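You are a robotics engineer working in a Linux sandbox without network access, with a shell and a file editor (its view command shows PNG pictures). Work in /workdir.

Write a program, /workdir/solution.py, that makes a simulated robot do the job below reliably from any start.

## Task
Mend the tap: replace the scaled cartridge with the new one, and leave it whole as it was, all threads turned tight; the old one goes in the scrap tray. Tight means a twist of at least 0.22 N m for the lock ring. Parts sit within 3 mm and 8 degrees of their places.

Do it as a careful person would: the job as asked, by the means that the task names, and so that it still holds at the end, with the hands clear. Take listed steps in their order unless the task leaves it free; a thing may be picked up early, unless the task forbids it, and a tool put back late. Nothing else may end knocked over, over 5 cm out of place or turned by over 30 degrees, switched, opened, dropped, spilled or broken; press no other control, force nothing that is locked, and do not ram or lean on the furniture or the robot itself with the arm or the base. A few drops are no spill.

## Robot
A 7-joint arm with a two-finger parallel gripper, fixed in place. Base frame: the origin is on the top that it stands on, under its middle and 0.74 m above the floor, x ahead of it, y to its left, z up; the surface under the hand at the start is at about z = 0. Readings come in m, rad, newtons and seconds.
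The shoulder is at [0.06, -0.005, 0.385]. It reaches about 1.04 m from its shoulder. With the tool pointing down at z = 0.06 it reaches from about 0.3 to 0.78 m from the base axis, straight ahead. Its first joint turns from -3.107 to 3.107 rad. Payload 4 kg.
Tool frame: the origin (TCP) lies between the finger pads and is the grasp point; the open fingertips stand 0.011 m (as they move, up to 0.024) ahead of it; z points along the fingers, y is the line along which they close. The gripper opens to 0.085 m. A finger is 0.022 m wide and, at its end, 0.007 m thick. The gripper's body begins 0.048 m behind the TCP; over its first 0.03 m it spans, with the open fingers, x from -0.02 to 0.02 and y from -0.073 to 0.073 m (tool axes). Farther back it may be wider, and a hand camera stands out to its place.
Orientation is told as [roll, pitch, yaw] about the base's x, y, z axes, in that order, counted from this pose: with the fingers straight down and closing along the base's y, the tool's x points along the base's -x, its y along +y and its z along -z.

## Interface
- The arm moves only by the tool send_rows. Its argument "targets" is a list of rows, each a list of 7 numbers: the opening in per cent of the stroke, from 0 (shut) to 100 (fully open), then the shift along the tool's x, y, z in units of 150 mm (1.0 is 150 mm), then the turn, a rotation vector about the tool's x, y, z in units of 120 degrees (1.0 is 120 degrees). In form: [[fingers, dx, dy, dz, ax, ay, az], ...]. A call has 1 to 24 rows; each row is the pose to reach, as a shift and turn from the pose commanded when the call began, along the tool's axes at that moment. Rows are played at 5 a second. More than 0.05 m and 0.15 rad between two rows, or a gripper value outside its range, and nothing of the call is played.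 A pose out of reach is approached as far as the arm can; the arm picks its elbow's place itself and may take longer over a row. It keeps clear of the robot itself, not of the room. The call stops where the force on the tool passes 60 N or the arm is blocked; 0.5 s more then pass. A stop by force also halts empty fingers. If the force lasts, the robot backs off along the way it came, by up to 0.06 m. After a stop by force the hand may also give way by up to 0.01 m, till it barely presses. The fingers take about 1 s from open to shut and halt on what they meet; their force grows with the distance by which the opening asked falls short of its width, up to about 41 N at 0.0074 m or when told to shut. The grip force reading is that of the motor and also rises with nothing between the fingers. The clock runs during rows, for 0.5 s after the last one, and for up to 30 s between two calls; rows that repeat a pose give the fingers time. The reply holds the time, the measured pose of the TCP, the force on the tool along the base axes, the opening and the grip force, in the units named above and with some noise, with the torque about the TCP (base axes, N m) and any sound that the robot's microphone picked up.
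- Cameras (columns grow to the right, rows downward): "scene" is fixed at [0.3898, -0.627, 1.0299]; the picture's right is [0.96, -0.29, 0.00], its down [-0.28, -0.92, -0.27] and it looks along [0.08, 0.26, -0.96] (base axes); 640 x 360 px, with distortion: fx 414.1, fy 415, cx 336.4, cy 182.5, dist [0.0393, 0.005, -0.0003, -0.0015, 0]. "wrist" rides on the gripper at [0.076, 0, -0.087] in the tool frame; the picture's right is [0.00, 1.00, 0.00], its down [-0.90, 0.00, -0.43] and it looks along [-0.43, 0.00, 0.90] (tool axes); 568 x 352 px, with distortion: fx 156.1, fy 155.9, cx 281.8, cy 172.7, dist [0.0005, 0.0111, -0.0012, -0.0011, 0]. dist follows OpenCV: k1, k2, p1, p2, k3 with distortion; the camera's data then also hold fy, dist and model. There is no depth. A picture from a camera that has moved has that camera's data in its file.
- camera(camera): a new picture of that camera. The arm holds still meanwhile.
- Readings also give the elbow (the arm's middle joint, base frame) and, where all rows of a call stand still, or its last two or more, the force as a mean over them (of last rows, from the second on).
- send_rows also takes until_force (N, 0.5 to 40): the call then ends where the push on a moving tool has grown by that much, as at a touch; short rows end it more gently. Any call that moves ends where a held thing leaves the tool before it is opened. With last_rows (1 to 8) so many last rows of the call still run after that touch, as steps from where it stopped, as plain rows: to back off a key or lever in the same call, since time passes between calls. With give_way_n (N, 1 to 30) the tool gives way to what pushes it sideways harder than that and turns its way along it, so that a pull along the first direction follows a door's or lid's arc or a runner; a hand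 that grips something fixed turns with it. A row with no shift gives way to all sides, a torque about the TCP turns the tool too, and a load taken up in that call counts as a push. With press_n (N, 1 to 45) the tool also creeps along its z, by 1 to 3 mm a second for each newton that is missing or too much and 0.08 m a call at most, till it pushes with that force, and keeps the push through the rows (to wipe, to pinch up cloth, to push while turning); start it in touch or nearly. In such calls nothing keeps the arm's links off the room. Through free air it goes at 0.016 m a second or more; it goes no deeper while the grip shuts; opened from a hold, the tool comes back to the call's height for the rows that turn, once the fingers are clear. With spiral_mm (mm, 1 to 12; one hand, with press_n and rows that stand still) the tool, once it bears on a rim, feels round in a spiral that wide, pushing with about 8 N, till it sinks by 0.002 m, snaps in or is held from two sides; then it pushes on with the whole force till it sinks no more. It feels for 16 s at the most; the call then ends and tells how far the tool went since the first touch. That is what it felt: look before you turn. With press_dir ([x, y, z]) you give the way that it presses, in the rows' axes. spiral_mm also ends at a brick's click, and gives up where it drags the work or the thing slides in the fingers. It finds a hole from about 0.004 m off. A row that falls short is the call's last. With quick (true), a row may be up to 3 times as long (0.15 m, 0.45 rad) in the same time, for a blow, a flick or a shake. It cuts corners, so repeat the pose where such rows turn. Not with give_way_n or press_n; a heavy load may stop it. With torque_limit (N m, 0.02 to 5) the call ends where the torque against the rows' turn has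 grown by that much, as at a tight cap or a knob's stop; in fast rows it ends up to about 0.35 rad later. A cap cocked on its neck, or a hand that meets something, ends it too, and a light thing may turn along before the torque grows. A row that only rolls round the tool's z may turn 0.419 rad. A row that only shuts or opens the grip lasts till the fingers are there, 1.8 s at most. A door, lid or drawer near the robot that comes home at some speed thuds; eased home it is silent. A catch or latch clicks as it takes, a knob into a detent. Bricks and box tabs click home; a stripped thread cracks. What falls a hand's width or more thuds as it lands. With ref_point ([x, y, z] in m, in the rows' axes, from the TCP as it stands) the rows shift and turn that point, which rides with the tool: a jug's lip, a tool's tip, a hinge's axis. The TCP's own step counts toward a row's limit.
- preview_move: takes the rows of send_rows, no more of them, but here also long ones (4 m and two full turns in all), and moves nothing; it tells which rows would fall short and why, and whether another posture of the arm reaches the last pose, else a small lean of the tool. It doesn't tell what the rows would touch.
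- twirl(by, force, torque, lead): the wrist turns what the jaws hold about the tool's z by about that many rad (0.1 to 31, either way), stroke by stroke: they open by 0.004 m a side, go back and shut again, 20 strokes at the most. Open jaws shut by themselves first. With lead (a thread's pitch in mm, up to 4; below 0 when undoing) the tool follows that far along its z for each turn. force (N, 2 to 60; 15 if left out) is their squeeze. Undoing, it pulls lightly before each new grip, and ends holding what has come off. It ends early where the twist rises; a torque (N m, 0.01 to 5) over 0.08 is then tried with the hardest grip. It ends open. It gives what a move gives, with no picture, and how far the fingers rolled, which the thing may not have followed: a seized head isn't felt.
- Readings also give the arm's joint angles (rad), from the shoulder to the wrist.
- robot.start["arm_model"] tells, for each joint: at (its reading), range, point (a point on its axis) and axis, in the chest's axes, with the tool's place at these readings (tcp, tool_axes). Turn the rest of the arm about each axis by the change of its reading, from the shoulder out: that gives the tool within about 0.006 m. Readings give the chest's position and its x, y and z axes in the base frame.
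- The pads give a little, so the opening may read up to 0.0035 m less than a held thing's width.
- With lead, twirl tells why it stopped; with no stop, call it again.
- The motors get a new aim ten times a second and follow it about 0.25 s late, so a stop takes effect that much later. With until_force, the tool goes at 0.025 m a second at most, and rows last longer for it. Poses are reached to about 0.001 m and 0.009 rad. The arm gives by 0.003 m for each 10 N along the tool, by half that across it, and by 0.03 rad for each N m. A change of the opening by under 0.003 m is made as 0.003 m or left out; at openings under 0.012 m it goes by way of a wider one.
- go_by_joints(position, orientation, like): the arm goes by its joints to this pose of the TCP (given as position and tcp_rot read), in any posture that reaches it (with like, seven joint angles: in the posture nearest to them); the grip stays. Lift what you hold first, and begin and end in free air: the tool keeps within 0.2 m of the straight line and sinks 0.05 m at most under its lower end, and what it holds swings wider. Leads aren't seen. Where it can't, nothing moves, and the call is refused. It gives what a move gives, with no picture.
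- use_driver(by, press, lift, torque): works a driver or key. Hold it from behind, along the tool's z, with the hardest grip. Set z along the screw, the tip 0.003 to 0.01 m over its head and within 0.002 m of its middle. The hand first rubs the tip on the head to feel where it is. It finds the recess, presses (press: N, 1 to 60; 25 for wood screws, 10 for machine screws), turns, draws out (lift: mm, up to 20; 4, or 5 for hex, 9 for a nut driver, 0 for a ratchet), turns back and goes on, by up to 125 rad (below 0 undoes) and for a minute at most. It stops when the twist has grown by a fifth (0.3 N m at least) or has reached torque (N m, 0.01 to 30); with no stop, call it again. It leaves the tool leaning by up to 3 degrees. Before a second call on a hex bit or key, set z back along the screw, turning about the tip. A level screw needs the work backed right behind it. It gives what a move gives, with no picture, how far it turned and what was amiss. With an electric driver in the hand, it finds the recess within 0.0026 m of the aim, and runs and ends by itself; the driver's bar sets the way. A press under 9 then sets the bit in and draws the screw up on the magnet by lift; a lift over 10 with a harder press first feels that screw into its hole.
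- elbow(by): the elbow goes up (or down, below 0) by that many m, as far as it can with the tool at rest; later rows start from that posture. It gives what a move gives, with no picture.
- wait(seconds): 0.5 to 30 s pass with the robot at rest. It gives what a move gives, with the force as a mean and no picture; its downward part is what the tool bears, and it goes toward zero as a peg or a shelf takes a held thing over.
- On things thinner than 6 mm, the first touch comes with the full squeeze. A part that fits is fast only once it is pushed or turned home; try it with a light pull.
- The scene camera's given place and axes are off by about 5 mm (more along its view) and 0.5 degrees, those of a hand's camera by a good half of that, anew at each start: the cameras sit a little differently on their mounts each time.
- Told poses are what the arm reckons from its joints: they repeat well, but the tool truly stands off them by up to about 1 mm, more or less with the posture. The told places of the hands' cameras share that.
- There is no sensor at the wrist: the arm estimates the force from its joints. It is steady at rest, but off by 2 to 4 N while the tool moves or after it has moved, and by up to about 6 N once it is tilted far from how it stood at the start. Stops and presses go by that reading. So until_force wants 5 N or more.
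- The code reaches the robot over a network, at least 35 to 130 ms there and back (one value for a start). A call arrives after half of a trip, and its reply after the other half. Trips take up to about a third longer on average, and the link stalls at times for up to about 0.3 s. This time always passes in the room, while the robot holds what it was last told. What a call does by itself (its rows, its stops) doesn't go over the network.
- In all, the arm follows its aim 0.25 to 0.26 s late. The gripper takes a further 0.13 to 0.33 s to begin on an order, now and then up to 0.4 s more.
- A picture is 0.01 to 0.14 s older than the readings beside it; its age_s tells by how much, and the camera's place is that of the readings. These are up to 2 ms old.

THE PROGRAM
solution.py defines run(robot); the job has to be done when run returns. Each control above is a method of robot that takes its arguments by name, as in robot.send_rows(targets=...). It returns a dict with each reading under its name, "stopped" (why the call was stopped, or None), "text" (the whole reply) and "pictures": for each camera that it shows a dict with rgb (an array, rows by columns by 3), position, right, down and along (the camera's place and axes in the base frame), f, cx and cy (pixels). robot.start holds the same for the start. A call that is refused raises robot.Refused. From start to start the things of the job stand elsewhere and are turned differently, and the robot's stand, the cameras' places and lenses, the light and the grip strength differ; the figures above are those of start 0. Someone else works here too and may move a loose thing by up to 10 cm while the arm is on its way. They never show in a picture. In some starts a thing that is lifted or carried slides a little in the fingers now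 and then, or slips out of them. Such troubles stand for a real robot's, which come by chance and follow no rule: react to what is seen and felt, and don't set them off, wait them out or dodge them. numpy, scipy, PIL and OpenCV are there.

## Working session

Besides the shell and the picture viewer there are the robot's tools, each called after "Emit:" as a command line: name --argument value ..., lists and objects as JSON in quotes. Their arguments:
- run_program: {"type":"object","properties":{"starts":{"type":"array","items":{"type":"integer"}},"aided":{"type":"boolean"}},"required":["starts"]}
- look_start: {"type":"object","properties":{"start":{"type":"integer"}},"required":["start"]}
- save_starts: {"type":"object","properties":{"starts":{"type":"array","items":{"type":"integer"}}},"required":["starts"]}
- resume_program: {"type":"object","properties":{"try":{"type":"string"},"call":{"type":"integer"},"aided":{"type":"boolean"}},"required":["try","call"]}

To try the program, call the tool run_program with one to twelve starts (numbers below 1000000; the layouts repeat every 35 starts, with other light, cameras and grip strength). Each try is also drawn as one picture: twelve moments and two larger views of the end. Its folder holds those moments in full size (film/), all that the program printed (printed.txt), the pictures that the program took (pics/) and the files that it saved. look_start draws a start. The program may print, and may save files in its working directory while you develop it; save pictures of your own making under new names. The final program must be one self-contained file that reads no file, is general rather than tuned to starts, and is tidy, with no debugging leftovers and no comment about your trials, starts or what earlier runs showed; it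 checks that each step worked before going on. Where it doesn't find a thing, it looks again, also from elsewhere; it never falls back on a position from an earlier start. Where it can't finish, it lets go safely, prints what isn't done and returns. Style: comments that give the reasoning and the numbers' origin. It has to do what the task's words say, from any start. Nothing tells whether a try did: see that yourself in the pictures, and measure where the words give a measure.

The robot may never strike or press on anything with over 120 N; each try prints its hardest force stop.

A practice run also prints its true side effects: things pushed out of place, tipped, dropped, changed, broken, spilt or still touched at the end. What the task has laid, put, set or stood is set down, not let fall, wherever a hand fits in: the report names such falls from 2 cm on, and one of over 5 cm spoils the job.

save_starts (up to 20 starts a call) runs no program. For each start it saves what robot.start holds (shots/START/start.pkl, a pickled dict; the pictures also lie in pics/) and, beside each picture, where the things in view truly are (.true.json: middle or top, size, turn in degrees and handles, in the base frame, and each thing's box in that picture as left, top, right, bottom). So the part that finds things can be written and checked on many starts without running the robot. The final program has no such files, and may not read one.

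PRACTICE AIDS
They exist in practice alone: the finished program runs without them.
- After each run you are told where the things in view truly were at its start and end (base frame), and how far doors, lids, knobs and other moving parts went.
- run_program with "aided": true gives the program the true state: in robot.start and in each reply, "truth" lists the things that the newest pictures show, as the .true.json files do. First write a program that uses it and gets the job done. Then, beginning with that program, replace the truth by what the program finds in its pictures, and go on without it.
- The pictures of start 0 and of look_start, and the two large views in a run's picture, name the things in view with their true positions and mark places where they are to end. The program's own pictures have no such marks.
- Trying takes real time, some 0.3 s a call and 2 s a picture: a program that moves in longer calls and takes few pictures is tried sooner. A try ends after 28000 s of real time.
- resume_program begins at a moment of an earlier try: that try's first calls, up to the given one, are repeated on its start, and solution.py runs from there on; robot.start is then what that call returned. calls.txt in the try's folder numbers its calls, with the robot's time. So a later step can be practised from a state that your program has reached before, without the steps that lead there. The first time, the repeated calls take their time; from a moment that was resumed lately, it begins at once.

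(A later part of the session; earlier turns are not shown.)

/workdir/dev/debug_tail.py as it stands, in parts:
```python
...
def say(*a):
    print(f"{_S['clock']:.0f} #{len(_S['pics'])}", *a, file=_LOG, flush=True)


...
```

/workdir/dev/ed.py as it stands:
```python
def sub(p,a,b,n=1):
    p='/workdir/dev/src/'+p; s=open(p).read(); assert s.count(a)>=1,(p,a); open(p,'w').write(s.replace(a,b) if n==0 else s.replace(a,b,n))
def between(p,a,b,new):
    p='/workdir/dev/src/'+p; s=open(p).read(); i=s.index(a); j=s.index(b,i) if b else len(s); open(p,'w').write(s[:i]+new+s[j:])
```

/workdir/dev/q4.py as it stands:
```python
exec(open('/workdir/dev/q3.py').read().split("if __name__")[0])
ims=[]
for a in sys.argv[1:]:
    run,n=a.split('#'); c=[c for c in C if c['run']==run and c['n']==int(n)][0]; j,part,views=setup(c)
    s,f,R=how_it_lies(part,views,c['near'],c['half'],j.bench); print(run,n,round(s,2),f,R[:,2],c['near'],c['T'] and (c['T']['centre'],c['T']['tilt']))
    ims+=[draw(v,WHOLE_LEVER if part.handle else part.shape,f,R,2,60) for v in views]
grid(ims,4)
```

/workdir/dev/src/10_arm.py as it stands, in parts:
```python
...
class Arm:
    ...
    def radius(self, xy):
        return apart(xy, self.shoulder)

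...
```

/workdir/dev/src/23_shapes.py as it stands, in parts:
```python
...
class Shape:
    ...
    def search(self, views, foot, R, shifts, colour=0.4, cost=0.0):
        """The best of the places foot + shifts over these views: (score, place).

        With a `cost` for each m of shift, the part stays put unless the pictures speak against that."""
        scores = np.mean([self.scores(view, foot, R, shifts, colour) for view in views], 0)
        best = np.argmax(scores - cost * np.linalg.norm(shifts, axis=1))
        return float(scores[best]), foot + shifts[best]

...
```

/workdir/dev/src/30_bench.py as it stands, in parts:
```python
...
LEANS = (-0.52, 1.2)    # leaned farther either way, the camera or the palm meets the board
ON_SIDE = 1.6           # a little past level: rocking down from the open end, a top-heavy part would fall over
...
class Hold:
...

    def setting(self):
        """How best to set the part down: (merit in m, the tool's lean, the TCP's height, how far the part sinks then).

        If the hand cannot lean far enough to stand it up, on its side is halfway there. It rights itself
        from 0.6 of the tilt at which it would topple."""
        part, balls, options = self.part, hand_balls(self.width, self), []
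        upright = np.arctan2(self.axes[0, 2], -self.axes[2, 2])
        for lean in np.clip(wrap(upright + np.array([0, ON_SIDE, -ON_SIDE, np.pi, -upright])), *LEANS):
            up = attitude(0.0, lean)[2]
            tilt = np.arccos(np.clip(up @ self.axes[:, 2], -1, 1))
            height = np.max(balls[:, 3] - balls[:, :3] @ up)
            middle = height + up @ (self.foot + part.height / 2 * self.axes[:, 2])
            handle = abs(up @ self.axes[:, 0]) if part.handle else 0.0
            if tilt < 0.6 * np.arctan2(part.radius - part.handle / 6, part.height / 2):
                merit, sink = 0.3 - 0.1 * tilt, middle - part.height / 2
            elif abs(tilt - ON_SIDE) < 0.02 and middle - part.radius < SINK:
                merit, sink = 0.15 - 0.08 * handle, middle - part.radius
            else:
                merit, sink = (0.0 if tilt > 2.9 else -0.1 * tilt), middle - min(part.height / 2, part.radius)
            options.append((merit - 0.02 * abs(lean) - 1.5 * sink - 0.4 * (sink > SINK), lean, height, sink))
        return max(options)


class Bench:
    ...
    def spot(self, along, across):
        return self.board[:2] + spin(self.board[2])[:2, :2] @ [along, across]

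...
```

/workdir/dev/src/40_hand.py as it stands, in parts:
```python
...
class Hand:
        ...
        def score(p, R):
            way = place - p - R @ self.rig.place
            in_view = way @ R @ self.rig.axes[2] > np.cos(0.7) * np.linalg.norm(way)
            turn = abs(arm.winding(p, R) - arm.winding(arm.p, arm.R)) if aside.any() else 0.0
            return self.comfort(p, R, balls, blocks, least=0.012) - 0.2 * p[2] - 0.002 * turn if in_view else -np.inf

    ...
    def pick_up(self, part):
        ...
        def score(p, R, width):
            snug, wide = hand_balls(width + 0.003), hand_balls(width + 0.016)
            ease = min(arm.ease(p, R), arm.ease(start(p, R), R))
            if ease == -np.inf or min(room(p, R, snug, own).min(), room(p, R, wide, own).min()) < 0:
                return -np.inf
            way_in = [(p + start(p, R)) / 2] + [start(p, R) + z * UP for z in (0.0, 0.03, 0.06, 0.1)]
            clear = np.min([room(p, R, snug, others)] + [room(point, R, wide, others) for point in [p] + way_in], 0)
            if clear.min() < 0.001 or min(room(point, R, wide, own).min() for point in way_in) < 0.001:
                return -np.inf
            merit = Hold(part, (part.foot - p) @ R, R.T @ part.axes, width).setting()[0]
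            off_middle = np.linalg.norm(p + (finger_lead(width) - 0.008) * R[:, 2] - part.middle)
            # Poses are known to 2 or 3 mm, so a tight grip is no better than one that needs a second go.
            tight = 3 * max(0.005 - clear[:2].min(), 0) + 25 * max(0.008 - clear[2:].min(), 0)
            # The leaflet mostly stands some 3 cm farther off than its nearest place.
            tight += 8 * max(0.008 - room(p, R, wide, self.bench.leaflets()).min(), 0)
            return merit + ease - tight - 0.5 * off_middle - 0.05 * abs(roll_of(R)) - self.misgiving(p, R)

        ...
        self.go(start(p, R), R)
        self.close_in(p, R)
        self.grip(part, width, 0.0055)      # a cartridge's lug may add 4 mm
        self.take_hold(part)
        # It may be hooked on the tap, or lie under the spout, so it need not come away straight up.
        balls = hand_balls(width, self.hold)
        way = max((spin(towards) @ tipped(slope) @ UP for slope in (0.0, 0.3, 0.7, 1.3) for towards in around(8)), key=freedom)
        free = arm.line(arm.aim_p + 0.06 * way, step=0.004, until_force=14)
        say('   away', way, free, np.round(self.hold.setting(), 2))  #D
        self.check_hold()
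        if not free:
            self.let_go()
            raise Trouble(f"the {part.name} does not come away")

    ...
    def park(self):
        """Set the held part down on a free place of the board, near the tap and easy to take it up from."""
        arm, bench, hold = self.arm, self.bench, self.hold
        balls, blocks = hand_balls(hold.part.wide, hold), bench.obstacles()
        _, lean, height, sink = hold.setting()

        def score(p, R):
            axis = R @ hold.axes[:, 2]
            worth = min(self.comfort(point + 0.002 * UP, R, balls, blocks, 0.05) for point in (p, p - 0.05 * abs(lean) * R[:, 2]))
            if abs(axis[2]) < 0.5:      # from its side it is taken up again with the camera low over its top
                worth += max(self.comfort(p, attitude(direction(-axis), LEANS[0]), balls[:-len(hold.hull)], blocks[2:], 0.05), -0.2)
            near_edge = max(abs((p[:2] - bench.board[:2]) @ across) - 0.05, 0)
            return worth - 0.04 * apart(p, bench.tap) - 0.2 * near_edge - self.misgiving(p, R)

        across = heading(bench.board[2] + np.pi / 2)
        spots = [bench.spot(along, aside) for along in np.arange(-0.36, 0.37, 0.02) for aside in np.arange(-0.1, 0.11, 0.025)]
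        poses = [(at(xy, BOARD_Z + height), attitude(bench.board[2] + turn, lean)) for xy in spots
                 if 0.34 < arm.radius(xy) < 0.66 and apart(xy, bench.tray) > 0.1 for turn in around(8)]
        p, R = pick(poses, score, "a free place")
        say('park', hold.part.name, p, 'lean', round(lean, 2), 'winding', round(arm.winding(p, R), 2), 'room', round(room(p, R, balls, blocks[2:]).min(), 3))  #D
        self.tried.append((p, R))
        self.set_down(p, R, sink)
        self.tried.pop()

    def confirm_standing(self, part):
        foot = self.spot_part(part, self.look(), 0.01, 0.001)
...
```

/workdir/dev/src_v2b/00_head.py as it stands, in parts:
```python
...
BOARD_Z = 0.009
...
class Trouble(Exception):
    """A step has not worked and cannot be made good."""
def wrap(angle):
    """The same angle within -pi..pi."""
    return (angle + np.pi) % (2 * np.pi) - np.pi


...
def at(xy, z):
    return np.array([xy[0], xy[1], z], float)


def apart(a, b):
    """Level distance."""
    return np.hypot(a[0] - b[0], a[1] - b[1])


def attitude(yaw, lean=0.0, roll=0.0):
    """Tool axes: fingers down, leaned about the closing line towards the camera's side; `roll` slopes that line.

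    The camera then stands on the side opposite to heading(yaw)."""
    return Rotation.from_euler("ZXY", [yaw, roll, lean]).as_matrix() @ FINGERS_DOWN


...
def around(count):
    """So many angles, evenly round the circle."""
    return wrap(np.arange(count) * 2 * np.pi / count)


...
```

Emit:
run_program --starts '[321,322,323,324,325,326,327,328,329,330]' --aided true

```text
start 321: the program ran to its end; ended at 634 s after 343 calls; force stops 0; side effects: none; picture: runs/037_start321/film.png
truly, at the start (base frame, m): mixer tap middle [0.054, -0.48, 0.083], turned -48.0 degrees; cartridge middle [0.105, -0.676, 0.043], turned 116.0 degrees; dome shroud middle [0.074, -0.502, 0.158], turned -48.0 degrees; tap lever middle [0.053, -0.478, 0.188], turned -48.0 degrees; scrap tray top [0.296, -0.701, 0.013], turned -43.0 degrees; mixer tap leaflet middle [0.336, -0.325, 0.133], turned -34.0 degrees
truly, at the end (base frame, m): mixer tap middle [0.054, -0.48, 0.083], turned -48.0 degrees; cartridge middle [0.105, -0.676, 0.043], turned 116.0 degrees; dome shroud middle [0.074, -0.502, 0.158], turned -48.0 degrees; scaled cartridge middle [0.073, -0.503, 0.157], turned -48.0 degrees; scrap tray top [0.296, -0.701, 0.013], turned -43.0 degrees; mixer tap kit board middle [0.047, -0.498, 0.005], turned -43.0 degrees; scrap tray middle [0.296, -0.701, 0.023], turned -43.0 degrees; mixer tap leaflet middle [0.336, -0.325, 0.133], turned -34.0 degrees
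take the lever off: the lever slipped out of the fingers
take the lever off: the lever is nowhere to be seen
take the lever off: the lever is nowhere to be seen
take the lever off: the lever is nowhere to be seen
take the lever off: the lever is nowhere to be seen
take the lever off: the lever is nowhere to be seen
take the lever off: the lever is nowhere to be seen
take the lever off: the lever is nowhere to be seen
Not done: take the lever off; take the shroud off; take the lock ring off; put the scaled cartridge in the tray; put the new cartridge in; screw the lock ring tight; snap the shroud on; snap the lever on.

start 322: the program ran to its end; ended at 1288 s after 736 calls; force stops 0; side effects: none; picture: runs/037_start322/film.png
truly, at the start (base frame, m): mixer tap middle [0.521, -0.047, 0.083], turned 37.0 degrees; cartridge middle [0.678, 0.034, 0.043], turned -150.0 degrees; dome shroud middle [0.545, -0.029, 0.158], turned 37.0 degrees; tap lever middle [0.519, -0.048, 0.188], turned 37.0 degrees; scrap tray top [0.765, 0.257, 0.013], turned 45.0 degrees
truly, at the end (base frame, m): mixer tap middle [0.521, -0.047, 0.083], turned 37.0 degrees; dome shroud middle [0.545, -0.029, 0.158], turned 37.0 degrees; tap lever middle [0.519, -0.049, 0.188], turned 37.0 degrees; scaled cartridge middle [0.763, 0.26, 0.047], turned 45.0 degrees; scrap tray top [0.765, 0.257, 0.013], turned 45.0 degrees; mixer tap kit board middle [0.553, 0.017, 0.005], turned 45.0 degrees
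take the lever off: the lever slipped out of the fingers
take the lever off: the lever slipped out of the fingers
screw the lock ring tight: the lock ring slipped out of the fingers
screw the lock ring tight: the lock ring slipped out of the fingers
The tap is mended, and the scaled cartridge stands in the tray.

start 323: the program ran to its end; ended at 1395 s after 850 calls; force stops 0; side effects: none; picture: runs/037_start323/film.png
truly, at the start (base frame, m): mixer tap middle [0.063, -0.475, 0.083], turned -37.0 degrees; cartridge middle [0.196, -0.618, 0.043], turned -25.0 degrees; dome shroud middle [0.087, -0.493, 0.158], turned -37.0 degrees; tap lever middle [0.061, -0.474, 0.188], turned -37.0 degrees; scrap tray top [0.13, -0.742, 0.013], turned 30.0 degrees
truly, at the end (base frame, m): mixer tap middle [0.063, -0.475, 0.083], turned -37.0 degrees; dome shroud middle [0.087, -0.493, 0.158], turned 115.0 degrees; tap lever middle [0.061, -0.474, 0.188], turned -38.0 degrees; scaled cartridge middle [0.13, -0.742, 0.047], turned -30.0 degrees; scrap tray top [0.13, -0.742, 0.013], turned 30.0 degrees; mixer tap kit board middle [0.045, -0.486, 0.005], turned -45.0 degrees; mixer tap leaflet middle [0.289, -0.266, 0.133], turned -33.0 degrees; scrap tray middle [0.13, -0.742, 0.023], turned 30.0 degrees
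take the lever off: the lever slipped out of the fingers
take the lever off: the lever slipped out of the fingers
take the shroud off: the shroud slipped out of the fingers
take the lock ring off: the lock ring is not seen to stand where it was put
The tap is mended, and the scaled cartridge stands in the tray.

start 324: the program ran to its end; ended at 477 s after 284 calls; force stops 0; side effects: none; picture: runs/037_start324/film.png
truly, at the start (base frame, m): mixer tap middle [0.665, -0.154, 0.083], turned 134.0 degrees; cartridge middle [0.512, -0.012, 0.043], turned 143.0 degrees; dome shroud middle [0.644, -0.132, 0.158], turned 134.0 degrees; tap lever middle [0.666, -0.156, 0.188], turned 134.0 degrees; scrap tray top [0.383, 0.134, 0.013], turned 132.0 degrees; scrap tray middle [0.383, 0.134, 0.023], turned 132.0 degrees
truly, at the end (base frame, m): mixer tap middle [0.665, -0.154, 0.083], turned 134.0 degrees; cartridge middle [0.506, -0.005, 0.043], turned 132.0 degrees; lock ring middle [0.644, -0.132, 0.155], turned 134.0 degrees; dome shroud middle [0.491, 0.187, 0.036], turned -137.0 degrees; tap lever middle [0.584, 0.103, 0.024], turned -138.0 degrees; scaled cartridge middle [0.645, -0.131, 0.157], turned 134.0 degrees; scrap tray top [0.381, 0.134, 0.013], turned 133.0 degrees; scrap tray middle [0.381, 0.134, 0.023], turned 133.0 degrees; mixer tap kit board middle [0.613, -0.088, 0.005], turned 132.0 degrees
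take the shroud off: the shroud slipped out of the fingers
take the shroud off: the shroud slipped out of the fingers
take the shroud off: the hand cannot get at a free place
take the shroud off: the hand cannot get at a free place
take the shroud off: the hand cannot get at a free place
take the shroud off: the hand cannot get at a free place
take the shroud off: the hand cannot get at a free place
take the shroud off: the hand cannot get at a free place
Not done: take the shroud off; take the lock ring off; put the scaled cartridge in the tray; put the new cartridge in; screw the lock ring tight; snap the shroud on; snap the lever on.
stand down what is held: the hand cannot get at a free place
stand down what is held: the hand cannot get at a free place
stand down what is held: the hand cannot get at a free place
stand down what is held: the hand cannot get at a free place

start 325: the program ran to its end; ended at 1532 s after 873 calls; force stops 0; side effects: none; picture: runs/037_start325/film.png
truly, at the start (base frame, m): mixer tap middle [0.003, -0.463, 0.083], turned -35.0 degrees; cartridge middle [0.102, -0.614, 0.043], turned -35.0 degrees; dome shroud middle [0.027, -0.481, 0.158], turned -35.0 degrees; tap lever middle [0.001, -0.462, 0.188], turned -35.0 degrees; scrap tray top [0.289, -0.733, 0.013], turned -47.0 degrees; mixer tap leaflet middle [0.364, -0.319, 0.133], turned -55.0 degrees
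truly, at the end (base frame, m): mixer tap middle [0.003, -0.464, 0.083], turned -35.0 degrees; dome shroud middle [0.028, -0.481, 0.158], turned -28.0 degrees; tap lever middle [0.002, -0.462, 0.188], turned -36.0 degrees; scaled cartridge middle [0.29, -0.735, 0.047], turned -16.0 degrees; scrap tray top [0.289, -0.733, 0.013], turned -47.0 degrees; mixer tap kit board middle [0.055, -0.514, 0.005], turned -47.0 degrees
take the lever off: the lever slipped out of the fingers
take the lever off: the lever slipped out of the fingers
take the lever off: the lever slipped out of the fingers
take the lever off: the lever slipped out of the fingers
The tap is mended, and the scaled cartridge stands in the tray.

start 326: the program ran to its end; ended at 1735 s after 801 calls; force stops 0; side effects: mixer lever on the floor; picture: runs/037_start326/film.png
truly, at the start (base frame, m): mixer tap middle [0.174, -0.338, 0.083], turned -11.0 degrees; cartridge middle [0.404, -0.394, 0.043], turned 126.0 degrees; dome shroud middle [0.204, -0.344, 0.158], turned -11.0 degrees; tap lever middle [0.172, -0.338, 0.188], turned -11.0 degrees; scrap tray top [0.582, -0.294, 0.013], turned 1.0 degrees
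truly, at the end (base frame, m): mixer tap middle [0.174, -0.338, 0.083], turned -11.0 degrees; cartridge middle [0.404, -0.394, 0.043], turned 126.0 degrees; dome shroud middle [0.204, -0.344, 0.158], turned -11.0 degrees; tap lever middle [0.089, -0.779, -0.722], turned -145.0 degrees; scaled cartridge middle [0.203, -0.345, 0.157], turned -11.0 degrees; scrap tray top [0.582, -0.294, 0.013], turned 1.0 degrees; mixer tap kit board middle [0.263, -0.32, 0.005], turned 1.0 degrees
take the lever off: the lever slipped out of the fingers
take the lever off: the fingers met something on their way down
take the lever off: the fingers met something on their way down
take the lever off: the lever is nowhere to be seen
take the lever off: the lever is nowhere to be seen
take the lever off: the lever is nowhere to be seen
take the lever off: the lever is nowhere to be seen
take the lever off: the lever slipped out of the fingers
Not done: take the lever off; take the shroud off; take the lock ring off; put the scaled cartridge in the tray; put the new cartridge in; screw the lock ring tight; snap the shroud on; snap the lever on.

start 327: the program ran to its end; ended at 520 s after 307 calls; force stops 0; side effects: mixer lever on the floor; picture: runs/037_start327/film.png
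truly, at the start (base frame, m): mixer tap middle [0.006, -0.524, 0.083], turned -55.0 degrees; cartridge middle [0.152, -0.643, 0.043], turned -158.0 degrees; dome shroud middle [0.023, -0.549, 0.158], turned -55.0 degrees; tap lever middle [0.005, -0.522, 0.188], turned -55.0 degrees; scrap tray top [0.082, -0.765, 0.013], turned 136.0 degrees; mixer tap kit board middle [0.0, -0.542, 0.005], turned -46.0 degrees; mixer tap leaflet middle [0.329, -0.389, 0.133], turned -28.0 degrees
truly, at the end (base frame, m): mixer tap middle [0.006, -0.524, 0.083], turned -55.0 degrees; cartridge middle [0.152, -0.643, 0.043], turned -158.0 degrees; dome shroud middle [0.023, -0.549, 0.158], turned -55.0 degrees; scaled cartridge middle [0.022, -0.55, 0.157], turned -55.0 degrees; scrap tray top [0.082, -0.765, 0.013], turned 136.0 degrees; scrap tray middle [0.082, -0.765, 0.023], turned 136.0 degrees; mixer tap kit board middle [0.0, -0.542, 0.005], turned -46.0 degrees; mixer tap leaflet middle [0.329, -0.389, 0.133], turned -28.0 degrees
take the lever off: the lever slipped out of the fingers
take the lever off: the lever is nowhere to be seen
take the lever off: the lever is nowhere to be seen
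take the lever off: the lever is nowhere to be seen
take the lever off: the lever is nowhere to be seen
take the lever off: the lever is nowhere to be seen
take the lever off: the lever is nowhere to be seen
take the lever off: the lever is nowhere to be seen
Not done: take the lever off; take the shroud off; take the lock ring off; put the scaled cartridge in the tray; put the new cartridge in; screw the lock ring tight; snap the shroud on; snap the lever on.

start 328: the program ran to its end; ended at 934 s after 594 calls; force stops 0; side effects: none; picture: runs/037_start328/film.png
truly, at the start (base frame, m): mixer tap middle [0.02, -0.563, 0.083], turned -48.0 degrees; cartridge middle [0.011, -0.732, 0.043], turned 121.0 degrees; dome shroud middle [0.041, -0.585, 0.158], turned -48.0 degrees; tap lever middle [0.019, -0.561, 0.188], turned -48.0 degrees; scrap tray top [0.246, -0.736, 0.013], turned -46.0 degrees; mixer tap leaflet middle [0.213, -0.299, 0.133], turned -37.0 degrees; mixer tap kit board middle [0.01, -0.519, 0.005], turned -46.0 degrees
truly, at the end (base frame, m): mixer tap middle [0.021, -0.563, 0.083], turned -48.0 degrees; dome shroud middle [0.041, -0.585, 0.158], turned -55.0 degrees; tap lever middle [0.019, -0.561, 0.188], turned -48.0 degrees; scaled cartridge middle [0.237, -0.729, 0.047], turned -39.0 degrees; scrap tray top [0.246, -0.736, 0.013], turned -46.0 degrees; mixer tap kit board middle [0.01, -0.519, 0.005], turned -46.0 degrees; scrap tray middle [0.246, -0.736, 0.023], turned -46.0 degrees; mixer tap leaflet middle [0.213, -0.299, 0.133], turned -37.0 degrees
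take the lever off: the lever slipped out of the fingers
put the scaled cartridge in the tray: the scaled cartridge slipped out of the fingers
The tap is mended, and the scaled cartridge stands in the tray.

start 329: the program ran to its end; ended at 1063 s after 649 calls; force stops 0; side effects: none; picture: runs/037_start329/film.png
truly, at the start (base frame, m): mixer tap middle [0.279, -0.318, 0.083], turned 13.0 degrees; cartridge middle [0.524, -0.402, 0.043], turned -120.0 degrees; dome shroud middle [0.309, -0.311, 0.158], turned 13.0 degrees; tap lever middle [0.277, -0.318, 0.188], turned 13.0 degrees; scrap tray top [0.542, -0.292, 0.013], turned 95.0 degrees; scrap tray middle [0.542, -0.292, 0.023], turned 95.0 degrees; mixer tap kit board middle [0.309, -0.307, 0.005], turned 0.0 degrees; mixer tap leaflet middle [0.397, 0.031, 0.133], turned 6.0 degrees
truly, at the end (base frame, m): mixer tap middle [0.279, -0.318, 0.083], turned 13.0 degrees; dome shroud middle [0.308, -0.311, 0.158], turned 13.0 degrees; tap lever middle [0.277, -0.318, 0.188], turned 12.0 degrees; scaled cartridge middle [0.545, -0.294, 0.047], turned 30.0 degrees; scrap tray top [0.542, -0.292, 0.013], turned 95.0 degrees; mixer tap kit board middle [0.309, -0.307, 0.005], turned 0.0 degrees; scrap tray middle [0.542, -0.292, 0.023], turned 95.0 degrees; mixer tap leaflet middle [0.397, 0.031, 0.133], turned 6.0 degrees
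take the lock ring off: the lock ring slipped out of the fingers
take the lock ring off: the lock ring slipped out of the fingers
The tap is mended, and the scaled cartridge stands in the tray.

start 330: the program ran to its end; ended at 1177 s after 712 calls; force stops 0; side effects: none; picture: runs/037_start330/film.png
truly, at the start (base frame, m): mixer tap middle [0.037, -0.452, 0.083], turned -34.0 degrees; cartridge middle [0.129, -0.677, 0.043], turned 140.0 degrees; dome shroud middle [0.062, -0.468, 0.158], turned -34.0 degrees; tap lever middle [0.035, -0.45, 0.188], turned -34.0 degrees; scrap tray top [0.19, -0.586, 0.013], turned -46.0 degrees; mixer tap kit board middle [0.026, -0.416, 0.005], turned -44.0 degrees
truly, at the end (base frame, m): mixer tap middle [0.037, -0.452, 0.083], turned -33.0 degrees; cartridge middle [0.062, -0.469, 0.157], turned -34.0 degrees; lock ring middle [0.201, -0.545, 0.021], turned 140.0 degrees; dome shroud middle [-0.239, -0.229, 0.022], turned -119.0 degrees; tap lever middle [-0.128, -0.259, 0.024], turned -134.0 degrees; scaled cartridge middle [0.186, -0.593, 0.047], turned -16.0 degrees; scrap tray top [0.191, -0.587, 0.013], turned -46.0 degrees; scrap tray middle [0.191, -0.587, 0.023], turned -46.0 degrees; mixer tap leaflet middle [0.284, -0.244, 0.133], turned -35.0 degrees; mixer tap kit board middle [0.026, -0.416, 0.005], turned -44.0 degrees
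put the new cartridge in: the new cartridge slipped out of the fingers
screw the lock ring tight: the lock ring slipped out of the fingers
screw the lock ring tight: the hand cannot get at the lock ring
screw the lock ring tight: the fingers met something on their way down
screw the lock ring tight: the hand cannot get at the lock ring
screw the lock ring tight: the hand cannot get at the lock ring
screw the lock ring tight: the hand cannot get at the lock ring
screw the lock ring tight: the hand cannot get at the lock ring
screw the lock ring tight: the hand cannot get at the lock ring
Not done: screw the lock ring tight; snap the shroud on; snap the lever on.
```

```bash
cd /workdir && sed -n '/DROPS/,$p' dev/debug_tail.py | head -70; for s in 321 327 326; do W=150 python3 dev/sum3.py runs/037_start$s | head -$([ $s = 326 ] && echo 24 || echo 4); grep -A3 INJECT runs/037_start$s/log.txt | head -4| cut -c1-150; done
```

```text
DROPS, _JOBS = 0, []


def _inject(spy, k):
    """practice only: let the held part go now and then, as a slip would"""
    hand = _JOBS[0].hand if _JOBS and hasattr(_JOBS[0], 'hand') else None
    if not DROPS or hand is None or hand.hold is None or set(k) != {'targets'}: return None
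    if 'rng' not in _S:
        _S['rng'] = np.random.default_rng(int(spy.start['pictures']['scene']['rgb'].sum()) + SALT); _S['left'] = DROPS; _S['hold'] = None
    rng, rows = _S['rng'], np.array(k['targets'])
    if rows[0, 0] > 0: return None
    if _S['hold'] is not hand.hold:
        _S['hold'], _S['run'] = hand.hold, 0.0
        _S['due'] = (rng.uniform(0.015, 0.055) if rng.random() < EARLY else rng.uniform(0.055, 0.35)) if rng.random() < RATE.get(hand.hold.part.name[:3], 0.3) else 9
    way = _S['run'] + np.cumsum(np.linalg.norm(np.diff(np.r_[[[0, 0, 0]], rows[:, 1:4]], axis=0), axis=1)) * 0.15
    _S['run'] = way[-1]
    if way[-1] < _S['due'] or not _S['left']: return None
    i = int(np.argmax(way >= _S['due'])); _S['left'] -= 1; _S['due'] = 9
    rows = rows[np.minimum(np.arange(min(i + 5, 24)), min(i + 1, len(rows) - 1))]
    rows[max(min(i, len(rows) - 4) - 1, 0):, 0] = min(100, 100 * (hand.hold.width + 0.006) / STROKE)
    spy.robot.send_rows(targets=rows.tolist())
    rep = spy.robot.send_rows(targets=[[0, 0, 0, 0, 0, 0, 0]] * 3)
    say('INJECT', hand.hold.part.name, round(way[i], 3), rep['position'], rep['opening'])
    rep['stopped'] = 'injected slip'
    return rep


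SALT, RATE, LAST, EARLY = 0, {}, 99, 0.75


class Spy:
    def __init__(self, robot):
        self.robot, self.start, self.Refused = robot, robot.start, robot.Refused
        self.last = robot.start

    def __getattr__(self, name):
        def call(**k):
            rep = _inject(self, k) if name == 'send_rows' else None
            rep = rep or getattr(self.robot, name)(**k)
            if name == 'camera':
                P = dict(rep['pictures'][k['camera']])
                P['rgb'] = cv2.imencode('.png', P['rgb'])[1]
                P.update(opening=self.last['opening'], tcp=self.last['position'], rot=self.last['tcp_rot'], cam=k['camera'],
                         truth=rep.get('truth'))
                _S['pics'].append(P)
            else:
                self.last = rep
                q = rep['joint angles']
                if (q[5] < 0) != _S.get('flip', False): _S['flip'] = q[5] < 0; say('  wrist flip', q[5] < 0, q)
                _S['clock'] = rep['clock']
                why = rep['stopped'] or ''
                if why and 'injected' not in why and 'as much as was asked' not in why and 'torque grew' not in why: say('  !stopped', why[:120])
                if 'out of reach' in rep['text']: say('  !short', rep['position'])
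                for line in rep['text'].splitlines():
                    if line.startswith('heard'): say('  !' + line[:80])
            if rep.get('truth') and name == 'camera':
                for t in rep['truth']:
                    if t['name'] in ('tap lever', 'dome shroud', 'lock ring', 'cartridge', 'scaled cartridge'):
                        now = (t['centre'], t['yaw'], t['tilt'])
                        if _S['truth'].get(t['name']) != now: say('      truth', t['name'], *now)
                        _S['truth'][t['name']] = now
            return rep
        return call


def run(robot):
    global _LOG
    import builtins
    _LOG = open('log.txt', 'w')
    steps = Job.steps
== 321
103 #19 INJECT lever 0.113 [-0.024, -0.459, 0.211] 0.0
107 #19 !heard: thud
107 #19 <the lever slipped>
103 #19 INJECT lever 0.113 [-0.0244, -0.4594, 0.2114] 0.0
107 #19   !heard: thud
107 #19 PRINT take the lever off: the lever slipped out of the fingers
113 #20       truth tap lever [-0.265, -0.076, -0.68] -65.0 0
== 327
108 #19 INJECT lever 0.113 [-0.069, -0.499, 0.211] 0.0
127 #23 insp lever s0.41 t94 | true [-0.383, -0.569, -0.722] t88 e989
173 #29 <the lever is nowhere to be seen>
108 #19 INJECT lever 0.113 [-0.0691, -0.4993, 0.2116] 0.0
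112 #19 PRINT take the lever off: the lever slipped out of the fingers
119 #20       truth tap lever [-0.383, -0.569, -0.722] 110.0 88
119 #20       truth scaled cartridge [0.022, -0.55, 0.157] -55.0 0
== 326
110 #19 INJECT lever 0.131 [0.295, -0.324, 0.199] 0.0
134 #23 insp lever s0.37 t92 | true [0.34, -0.256, 0.027] t88 e213
206 #33 insp lever s0.46 t90 | true [0.34, -0.256, 0.027] t88 e5
252 #37 insp lever s0.48 t93 | true [0.34, -0.256, 0.027] t88 e191
292 #41 insp lever s0.28 t101 | true [0.34, -0.256, 0.027] t88 e148
331 #45 insp lever s0.53 t89 | true [0.34, -0.256, 0.027] t88 e185
331 #45 pick_up lever w0.047 l-0.24 r-0.0 wi-1.52 room 0.008
365 #45 <the fingers met something on their way down>
382 #49 insp lever s0.36 t87 | true [0.34, -0.256, 0.027] t88 e264
454 #59 insp lever s0.47 t89 | true [0.34, -0.256, 0.027] t88 e5
490 #63 insp lever s0.49 t99 | true [0.34, -0.256, 0.027] t88 e194
519 #67 insp lever s0.56 t82 | true [0.34, -0.256, 0.027] t88 e194
519 #67 pick_up lever w0.047 l0.0 r-0.0 wi-1.55 room 0.006
551 #67 <the fingers met something on their way down>
569 #71 insp lever s0.37 t86 | true [0.34, -0.256, 0.027] t88 e265
638 #81 insp lever s0.47 t90 | true [0.34, -0.256, 0.027] t88 e5
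670 #85 insp lever s0.4 t63 | true [0.34, -0.256, 0.027] t88 e213
699 #89 insp lever s0.44 t105 | true [0.34, -0.256, 0.027] t88 e227
726 #93 insp lever s0.46 t88 | true [0.34, -0.256, 0.027] t88 e234
755 #97 insp lever s0.43 t102 | true [0.34, -0.256, 0.027] t88 e222
782 #101 insp lever s0.46 t91 | true [0.34, -0.256, 0.027] t88 e215
782 #101 <the lever is nowhere to be seen>
814 #105 insp lever s0.42 t3 | true [0.34, -0.256, 0.027] t88 e245
110 #19 INJECT lever 0.131 [0.295, -0.3244, 0.1998] 0.0
114 #19 PRINT take the lever off: the lever slipped out of the fingers
123 #20       truth tap lever [0.34, -0.256, 0.027] -115.0 88
123 #20       truth scaled cartridge [0.203, -0.345, 0.157] -11.0 0
```

```bash
cd /workdir && W=150 python3 dev/sum3.py runs/037_start324 | head -14; W=150 python3 dev/sum3.py runs/037_start330 | sed -n 1,30p
```

```text
== 324
152 #23 INJECT shroud 0.19 [0.516, -0.061, 0.183] 0.0
170 #27 insp shroud s0.41 t88 | true [0.534, -0.053, 0.022] t180 e228
219 #37 insp shroud s0.71 t179 | true [0.534, -0.053, 0.022] t180 e2
219 #37 pick_up shroud w0.056 l-0.39 r0.0 wi2.06 room 0.01
249 #37 park shroud [0.454 0.229 0.040] l1.15 wi-1.35 room -0.001
250 #37 INJECT shroud 0.048 [0.567, -0.019, 0.118] 0.0
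272 #41 insp shroud s0.44 t87 | true [0.575, -0.043, 0.028] t167 e208
320 #51 insp shroud s0.75 t167 | true [0.575, -0.043, 0.028] t167 e2
320 #51 pick_up shroud w0.056 l0.22 r0.0 wi-0.68 room 0.013
346 #51 park shroud [0.421 0.007 0.035] l0.0 wi-0.84 room 0.038
375 #55 insp shroud s0.69 t177 | true [0.422, 0.007, 0.022] t180 e1
375 #55 pick_up shroud w0.056 l-0.39 r0.0 wi0.37 room 0.021
404 #55 park shroud [0.481 0.2 0.041] l1.16 wi-1.27 room 0.001
== 330
387 #33 INJECT new cart 0.018 [0.127, -0.676, 0.105] 0.0
406 #37 insp new s0.0 t0 | true [0.129, -0.677, 0.043] t0 e276
465 #47 insp new s0.84 t0 | true [0.129, -0.677, 0.043] t0 e2
575 #58 INJECT lock ring 0.342 [0.190, -0.543, 0.233] 0.0
595 #62 insp lock s0.46 t6 | true [0.201, -0.544, 0.021] t180 e214
654 #72 insp lock s0.74 t178 | true [0.201, -0.544, 0.021] t180 e1
654 #72 <the hand cannot get at the lock ring>
677 #76 insp lock s0.47 t10 | true [0.201, -0.544, 0.021] t180 e213
735 #86 insp lock s0.75 t5 | true [0.201, -0.544, 0.021] t180 e2
764 #88 <the fingers met something on their way down>
782 #92 insp lock s0.47 t9 | true [0.201, -0.545, 0.021] t180 e213
841 #102 insp lock s0.76 t178 | true [0.201, -0.545, 0.021] t180 e1
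841 #102 <the hand cannot get at the lock ring>
864 #106 insp lock s0.45 t9 | true [0.201, -0.545, 0.021] t180 e212
920 #116 insp lock s0.75 t178 | true [0.201, -0.545, 0.021] t180 e1
920 #116 <the hand cannot get at the lock ring>
943 #120 insp lock s0.48 t9 | true [0.201, -0.545, 0.021] t180 e213
1004 #130 insp lock s0.76 t179 | true [0.201, -0.545, 0.021] t180 e1
1004 #130 <the hand cannot get at the lock ring>
1027 #134 insp lock s0.46 t11 | true [0.201, -0.545, 0.021] t180 e214
1083 #144 insp lock s0.75 t178 | true [0.201, -0.545, 0.021] t180 e1
1083 #144 <the hand cannot get at the lock ring>
1106 #148 insp lock s0.48 t8 | true [0.201, -0.545, 0.021] t180 e213
1163 #158 insp lock s0.74 t178 | true [0.201, -0.545, 0.021] t180 e1
1163 #158 <the hand cannot get at the lock ring>
1163 #158 <screw the lock ring tight; snap the shroud on; snap the lever on.>
1177 #158 END cpu 239
```

```bash
cd /workdir && python3 - <<'E'
import glob,re
for f in sorted(glob.glob('/workdir/runs/0[123]*/log.txt')):
    L=[l.rstrip() for l in open(f)]
    for i,l in enumerate(L):
        if 'slipped out' in l and not any('INJECT' in x for x in L[max(i-5,0):i]):
            prev=[x for x in L[max(0,i-14):i] if 'truth' not in x and len(x.split())>2 and x.split()[1][0]=='#']
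            nm=re.search('the (\w+) (\w+ )?slipped',l)[1]
            st=[x for x in prev[-3:] if '!stopped' in x]
            ctx=[x.split()[2] for x in prev if x.split()[2][0]!='!'][-1:]
            key={'lever':'tap lever','shroud':'dome shroud','lock':'lock ring','scaled':'scaled cartridge','new':'truth cartridge'}[nm]
            T=[x for x in L[i:i+25] if 'truth' in x and key in x][:1]
            print(f.split('/')[-2][:3]+f.split('/')[-2][9:],nm,ctx,re.findall(r'row \d+',' '.join(st)),'thud' if any('thud' in x for x in prev[-3:]) else '',T[0][T[0].index('['):] if T else '')
E
W=150 python3 dev/sum3.py runs/037_start324 | sed -n 14,22p; grep -A12 "#55 park" runs/037_start324/log.txt | cut -c1-160
```

```text
02417 lever ['grip'] ['row 4']  [0.336, -0.392, 0.166] 12.0 72
02432 shroud ['park'] ['row 10'] thud [-0.08, -0.423, 0.022] -112.0 0
02432 shroud ['grip'] ['row 8']  [-0.08, -0.423, 0.022] -119.0 0
02432 shroud ['grip'] ['row 4']  [-0.082, -0.424, 0.022] -121.0 0
0248 lock ['pull'] ['row 7']  [0.087, -0.496, 0.167] 106.0 21
025100 new ['grip'] ['row 8']  
025101 new ['grip'] ['row 8']  
025104 new ['grip'] ['row 4']  
0270 lock ['pull'] ['row 7']  [0.352, -0.363, 0.167] 136.0 23
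0271 lock ['pull'] ['row 7']  [0.064, -0.534, 0.16] 68.0 0
0280 lever ['park'] ['row 1']  [0.493, -0.357, 0.029] -179.0 174
0285 lever ['park'] ['row 1']  [0.189, -0.645, 0.027] 108.0 88
0287 scaled ['grip'] []  [0.547, -0.03, 0.157] 38.0 0
0287 lock ['grip'] ['row 7']  [0.37, -0.307, 0.017] -21.0 0
0295 new ['away'] ['row 8']  [0.144, -0.675, 0.027] 43.0 90
0321 shroud ['grip'] ['row 7']  [0.064, -0.537, 0.221] -28.0 0
0327 shroud ['leaned'] ['row 24'] thud [0.381, -0.296, 0.022] 74.0 180
0327 shroud ['leaned'] ['row 10'] thud [0.359, -0.177, 0.022] 21.0 0
0328 lock ['pull'] ['row 6']  [0.087, -0.495, 0.167] 91.0 16
0328 scaled ['away'] ['row 10']  [0.175, -0.559, 0.028] 141.0 90
0337 shroud ['away'] []  
0337 shroud ['away'] []  
034220 lever ['grip'] ['row 5']  [0.256, -0.587, 0.024] 2.0 180
034220 lever ['leaned'] ['row 5'] thud [-0.105, -0.128, 0.024] -151.0 0
034220 lever ['away'] ['row 15']  [-0.123, -0.138, 0.024] -144.0 0
034227 lock ['grip'] ['row 5'] thud [0.039, -0.414, 0.017] -3.0 0
034233 scaled ['grip'] ['row 5']  [0.608, -0.115, 0.157] 127.0 0
034233 new ['grip'] ['row 4'] thud [0.635, 0.039, 0.026] 26.0 90
034234 new ['grip'] ['row 4'] thud [0.215, -0.739, 0.028] 120.0 90
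035309 lock ['park'] ['row 8'] thud [0.27, 0.436, 0.065] 179.0 0
035310 lever ['grip'] ['row 4'] thud [-0.239, -0.468, 0.024] -169.0 0
036316 lever ['away'] ['row 9']  [0.007, -0.467, 0.072] -92.0 0
037322 lock ['grip'] ['row 6']  [0.409, -0.267, 0.017] 74.0 0
037322 lock ['grip'] ['row 5']  [0.408, -0.268, 0.017] 73.0 0
037323 lever ['leaned'] ['row 8']  [-0.18, -0.281, 0.024] -140.0 0
037325 lever ['park'] ['row 1']  [0.149, -0.565, 0.024] 145.0 180
037325 lever ['away'] ['row 15']  [0.159, -0.55, 0.024] 140.0 180
404 #55 park shroud [0.481 0.2 0.041] l1.16 wi-1.27 room 0.001
439 #59 insp shroud s0.6 t89 | true [0.492, 0.188, 0.037] t90 e1
439 #59 pick_up shroud w0.056 l-0.38 r-0.0 wi-1.24 room 0.009
464 #59 <the hand cannot get at a free place>
464 #59 <take the shroud off; take the lock ring off; put the scaled cart in the tray; put the new cart in; screw the lock ring tight; snap the shroud on; sna
464 #59 <the hand cannot get at a free place>
476 #59 END cpu 98
404 #55 park shroud [0.4817 0.2    0.0419] lean 1.16 winding -1.27 room 0.001
412 #55 leaned [ 1.8  1.9  1.3  1.7 -0.7  0.8 -1.5] [-0.015, 0.3961, 0.262]
416 #55 stand shroud True 0.2
428 #55 swing [ 1.9  1.4  1.6  1.8 -0.3  1.  -1.2] [ 0.5  0.5 -0.   1.5  0.   1.2 -0. ]
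431 #56       truth dome shroud [0.492, 0.188, 0.037] -137.0 90
439 #59 inspect shroud [0.494  0.1873 0.0225] 0.024 score 0.6 middle [0.4912 0.1877 0.0369] tilt 89
439 #59 pick_up shroud width 0.056 lean -0.38 roll -0.0 winding -1.24 room 0.0097
460 #59 grip shroud 0.0548 31.4
464 #59    away [0. 0. 1.] True [0.28 1.18 0.02 0.  ]
464 #59 PRINT take the shroud off: the hand cannot get at a free place
464 #59 PRINT take the shroud off: the hand cannot get at a free place
464 #59 PRINT take the shroud off: the hand cannot get at a free place
464 #59 PRINT take the shroud off: the hand cannot get at a free place<stdin>:7: SyntaxWarning: invalid escape sequence '\w'
```

```bash
cd /workdir && export OMP_NUM_THREADS=1 && python3 - <<'E'
exec(open('/workdir/dev/ed.py').read())
sub('30_bench.py','''    def setting(self):
        """How best to set the part down: (merit in m, the tool's lean, the TCP's height, how far the part sinks then).
''','''    def settings(self):
        """Ways to set it down, the best first: (merit in m, the tool's lean, the TCP's height, how far it then sinks).
''')
sub('30_bench.py','''        for lean in np.clip(wrap(upright + np.array([0, ON_SIDE, -ON_SIDE, np.pi, -upright])), *LEANS):
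''','''        for lean in {*np.clip(wrap(upright + np.array([0, ON_SIDE, -ON_SIDE, np.pi])), *LEANS), 0.0, 0.6, 0.9}:
''')
sub('30_bench.py',"        return max(options)\n","        return sorted(options, reverse=True)\n")
sub('40_hand.py',"width).setting()[0]","width).settings()[0][0]")
sub('40_hand.py',"self.hold.setting()","self.hold.settings()[0]")
sub('40_hand.py','''        _, lean, height, sink = hold.setting()
''','')
between('40_hand.py','''        spots = [bench.spot(along, aside)''','''        say('park',''','''        spots = [bench.spot(along, aside) for along in np.arange(-0.36, 0.37, 0.02) for aside in np.arange(-0.1, 0.11, 0.025)]
        spots = [xy for xy in spots if 0.34 < arm.radius(xy) < 0.66 and apart(xy, bench.tray) > 0.1]
        for _, lean, height, sink in hold.settings():
            axes = [attitude(bench.board[2] + turn, lean) for turn in around(8)]
            p, R = max(((at(xy, BOARD_Z + height), R) for xy in spots for R in axes), key=lambda pose: score(*pose))
            if score(p, R) > -np.inf:
                break
        else:
            raise Trouble("there is no free place on the board")
''')
E
python3 dev/cases.py >/dev/null; python3 dev/q4.py 037_start326#33 037_start326#37 037_start326#45 037_start326#67
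```

```text
037_start326 33 0.46 [ 0.343 -0.288  0.031] [-0.905  0.425  0.005] [ 0.328 -0.263  0.031] ([0.34, -0.256, 0.027], 88)
037_start326 37 0.48 [ 0.283 -0.045  0.022] [-0.299 -0.953 -0.044] [ 0.288 -0.084  0.022] ([0.34, -0.256, 0.027], 88)
037_start326 45 0.54 [ 0.426 -0.089  0.028] [-0.197 -0.98   0.023] [ 0.364 -0.102  0.022] ([0.34, -0.256, 0.027], 88)
037_start326 67 0.61 [ 0.43  -0.082  0.018] [-0.193 -0.97   0.15 ] [ 0.403 -0.061  0.022] ([0.34, -0.256, 0.027], 88)
```

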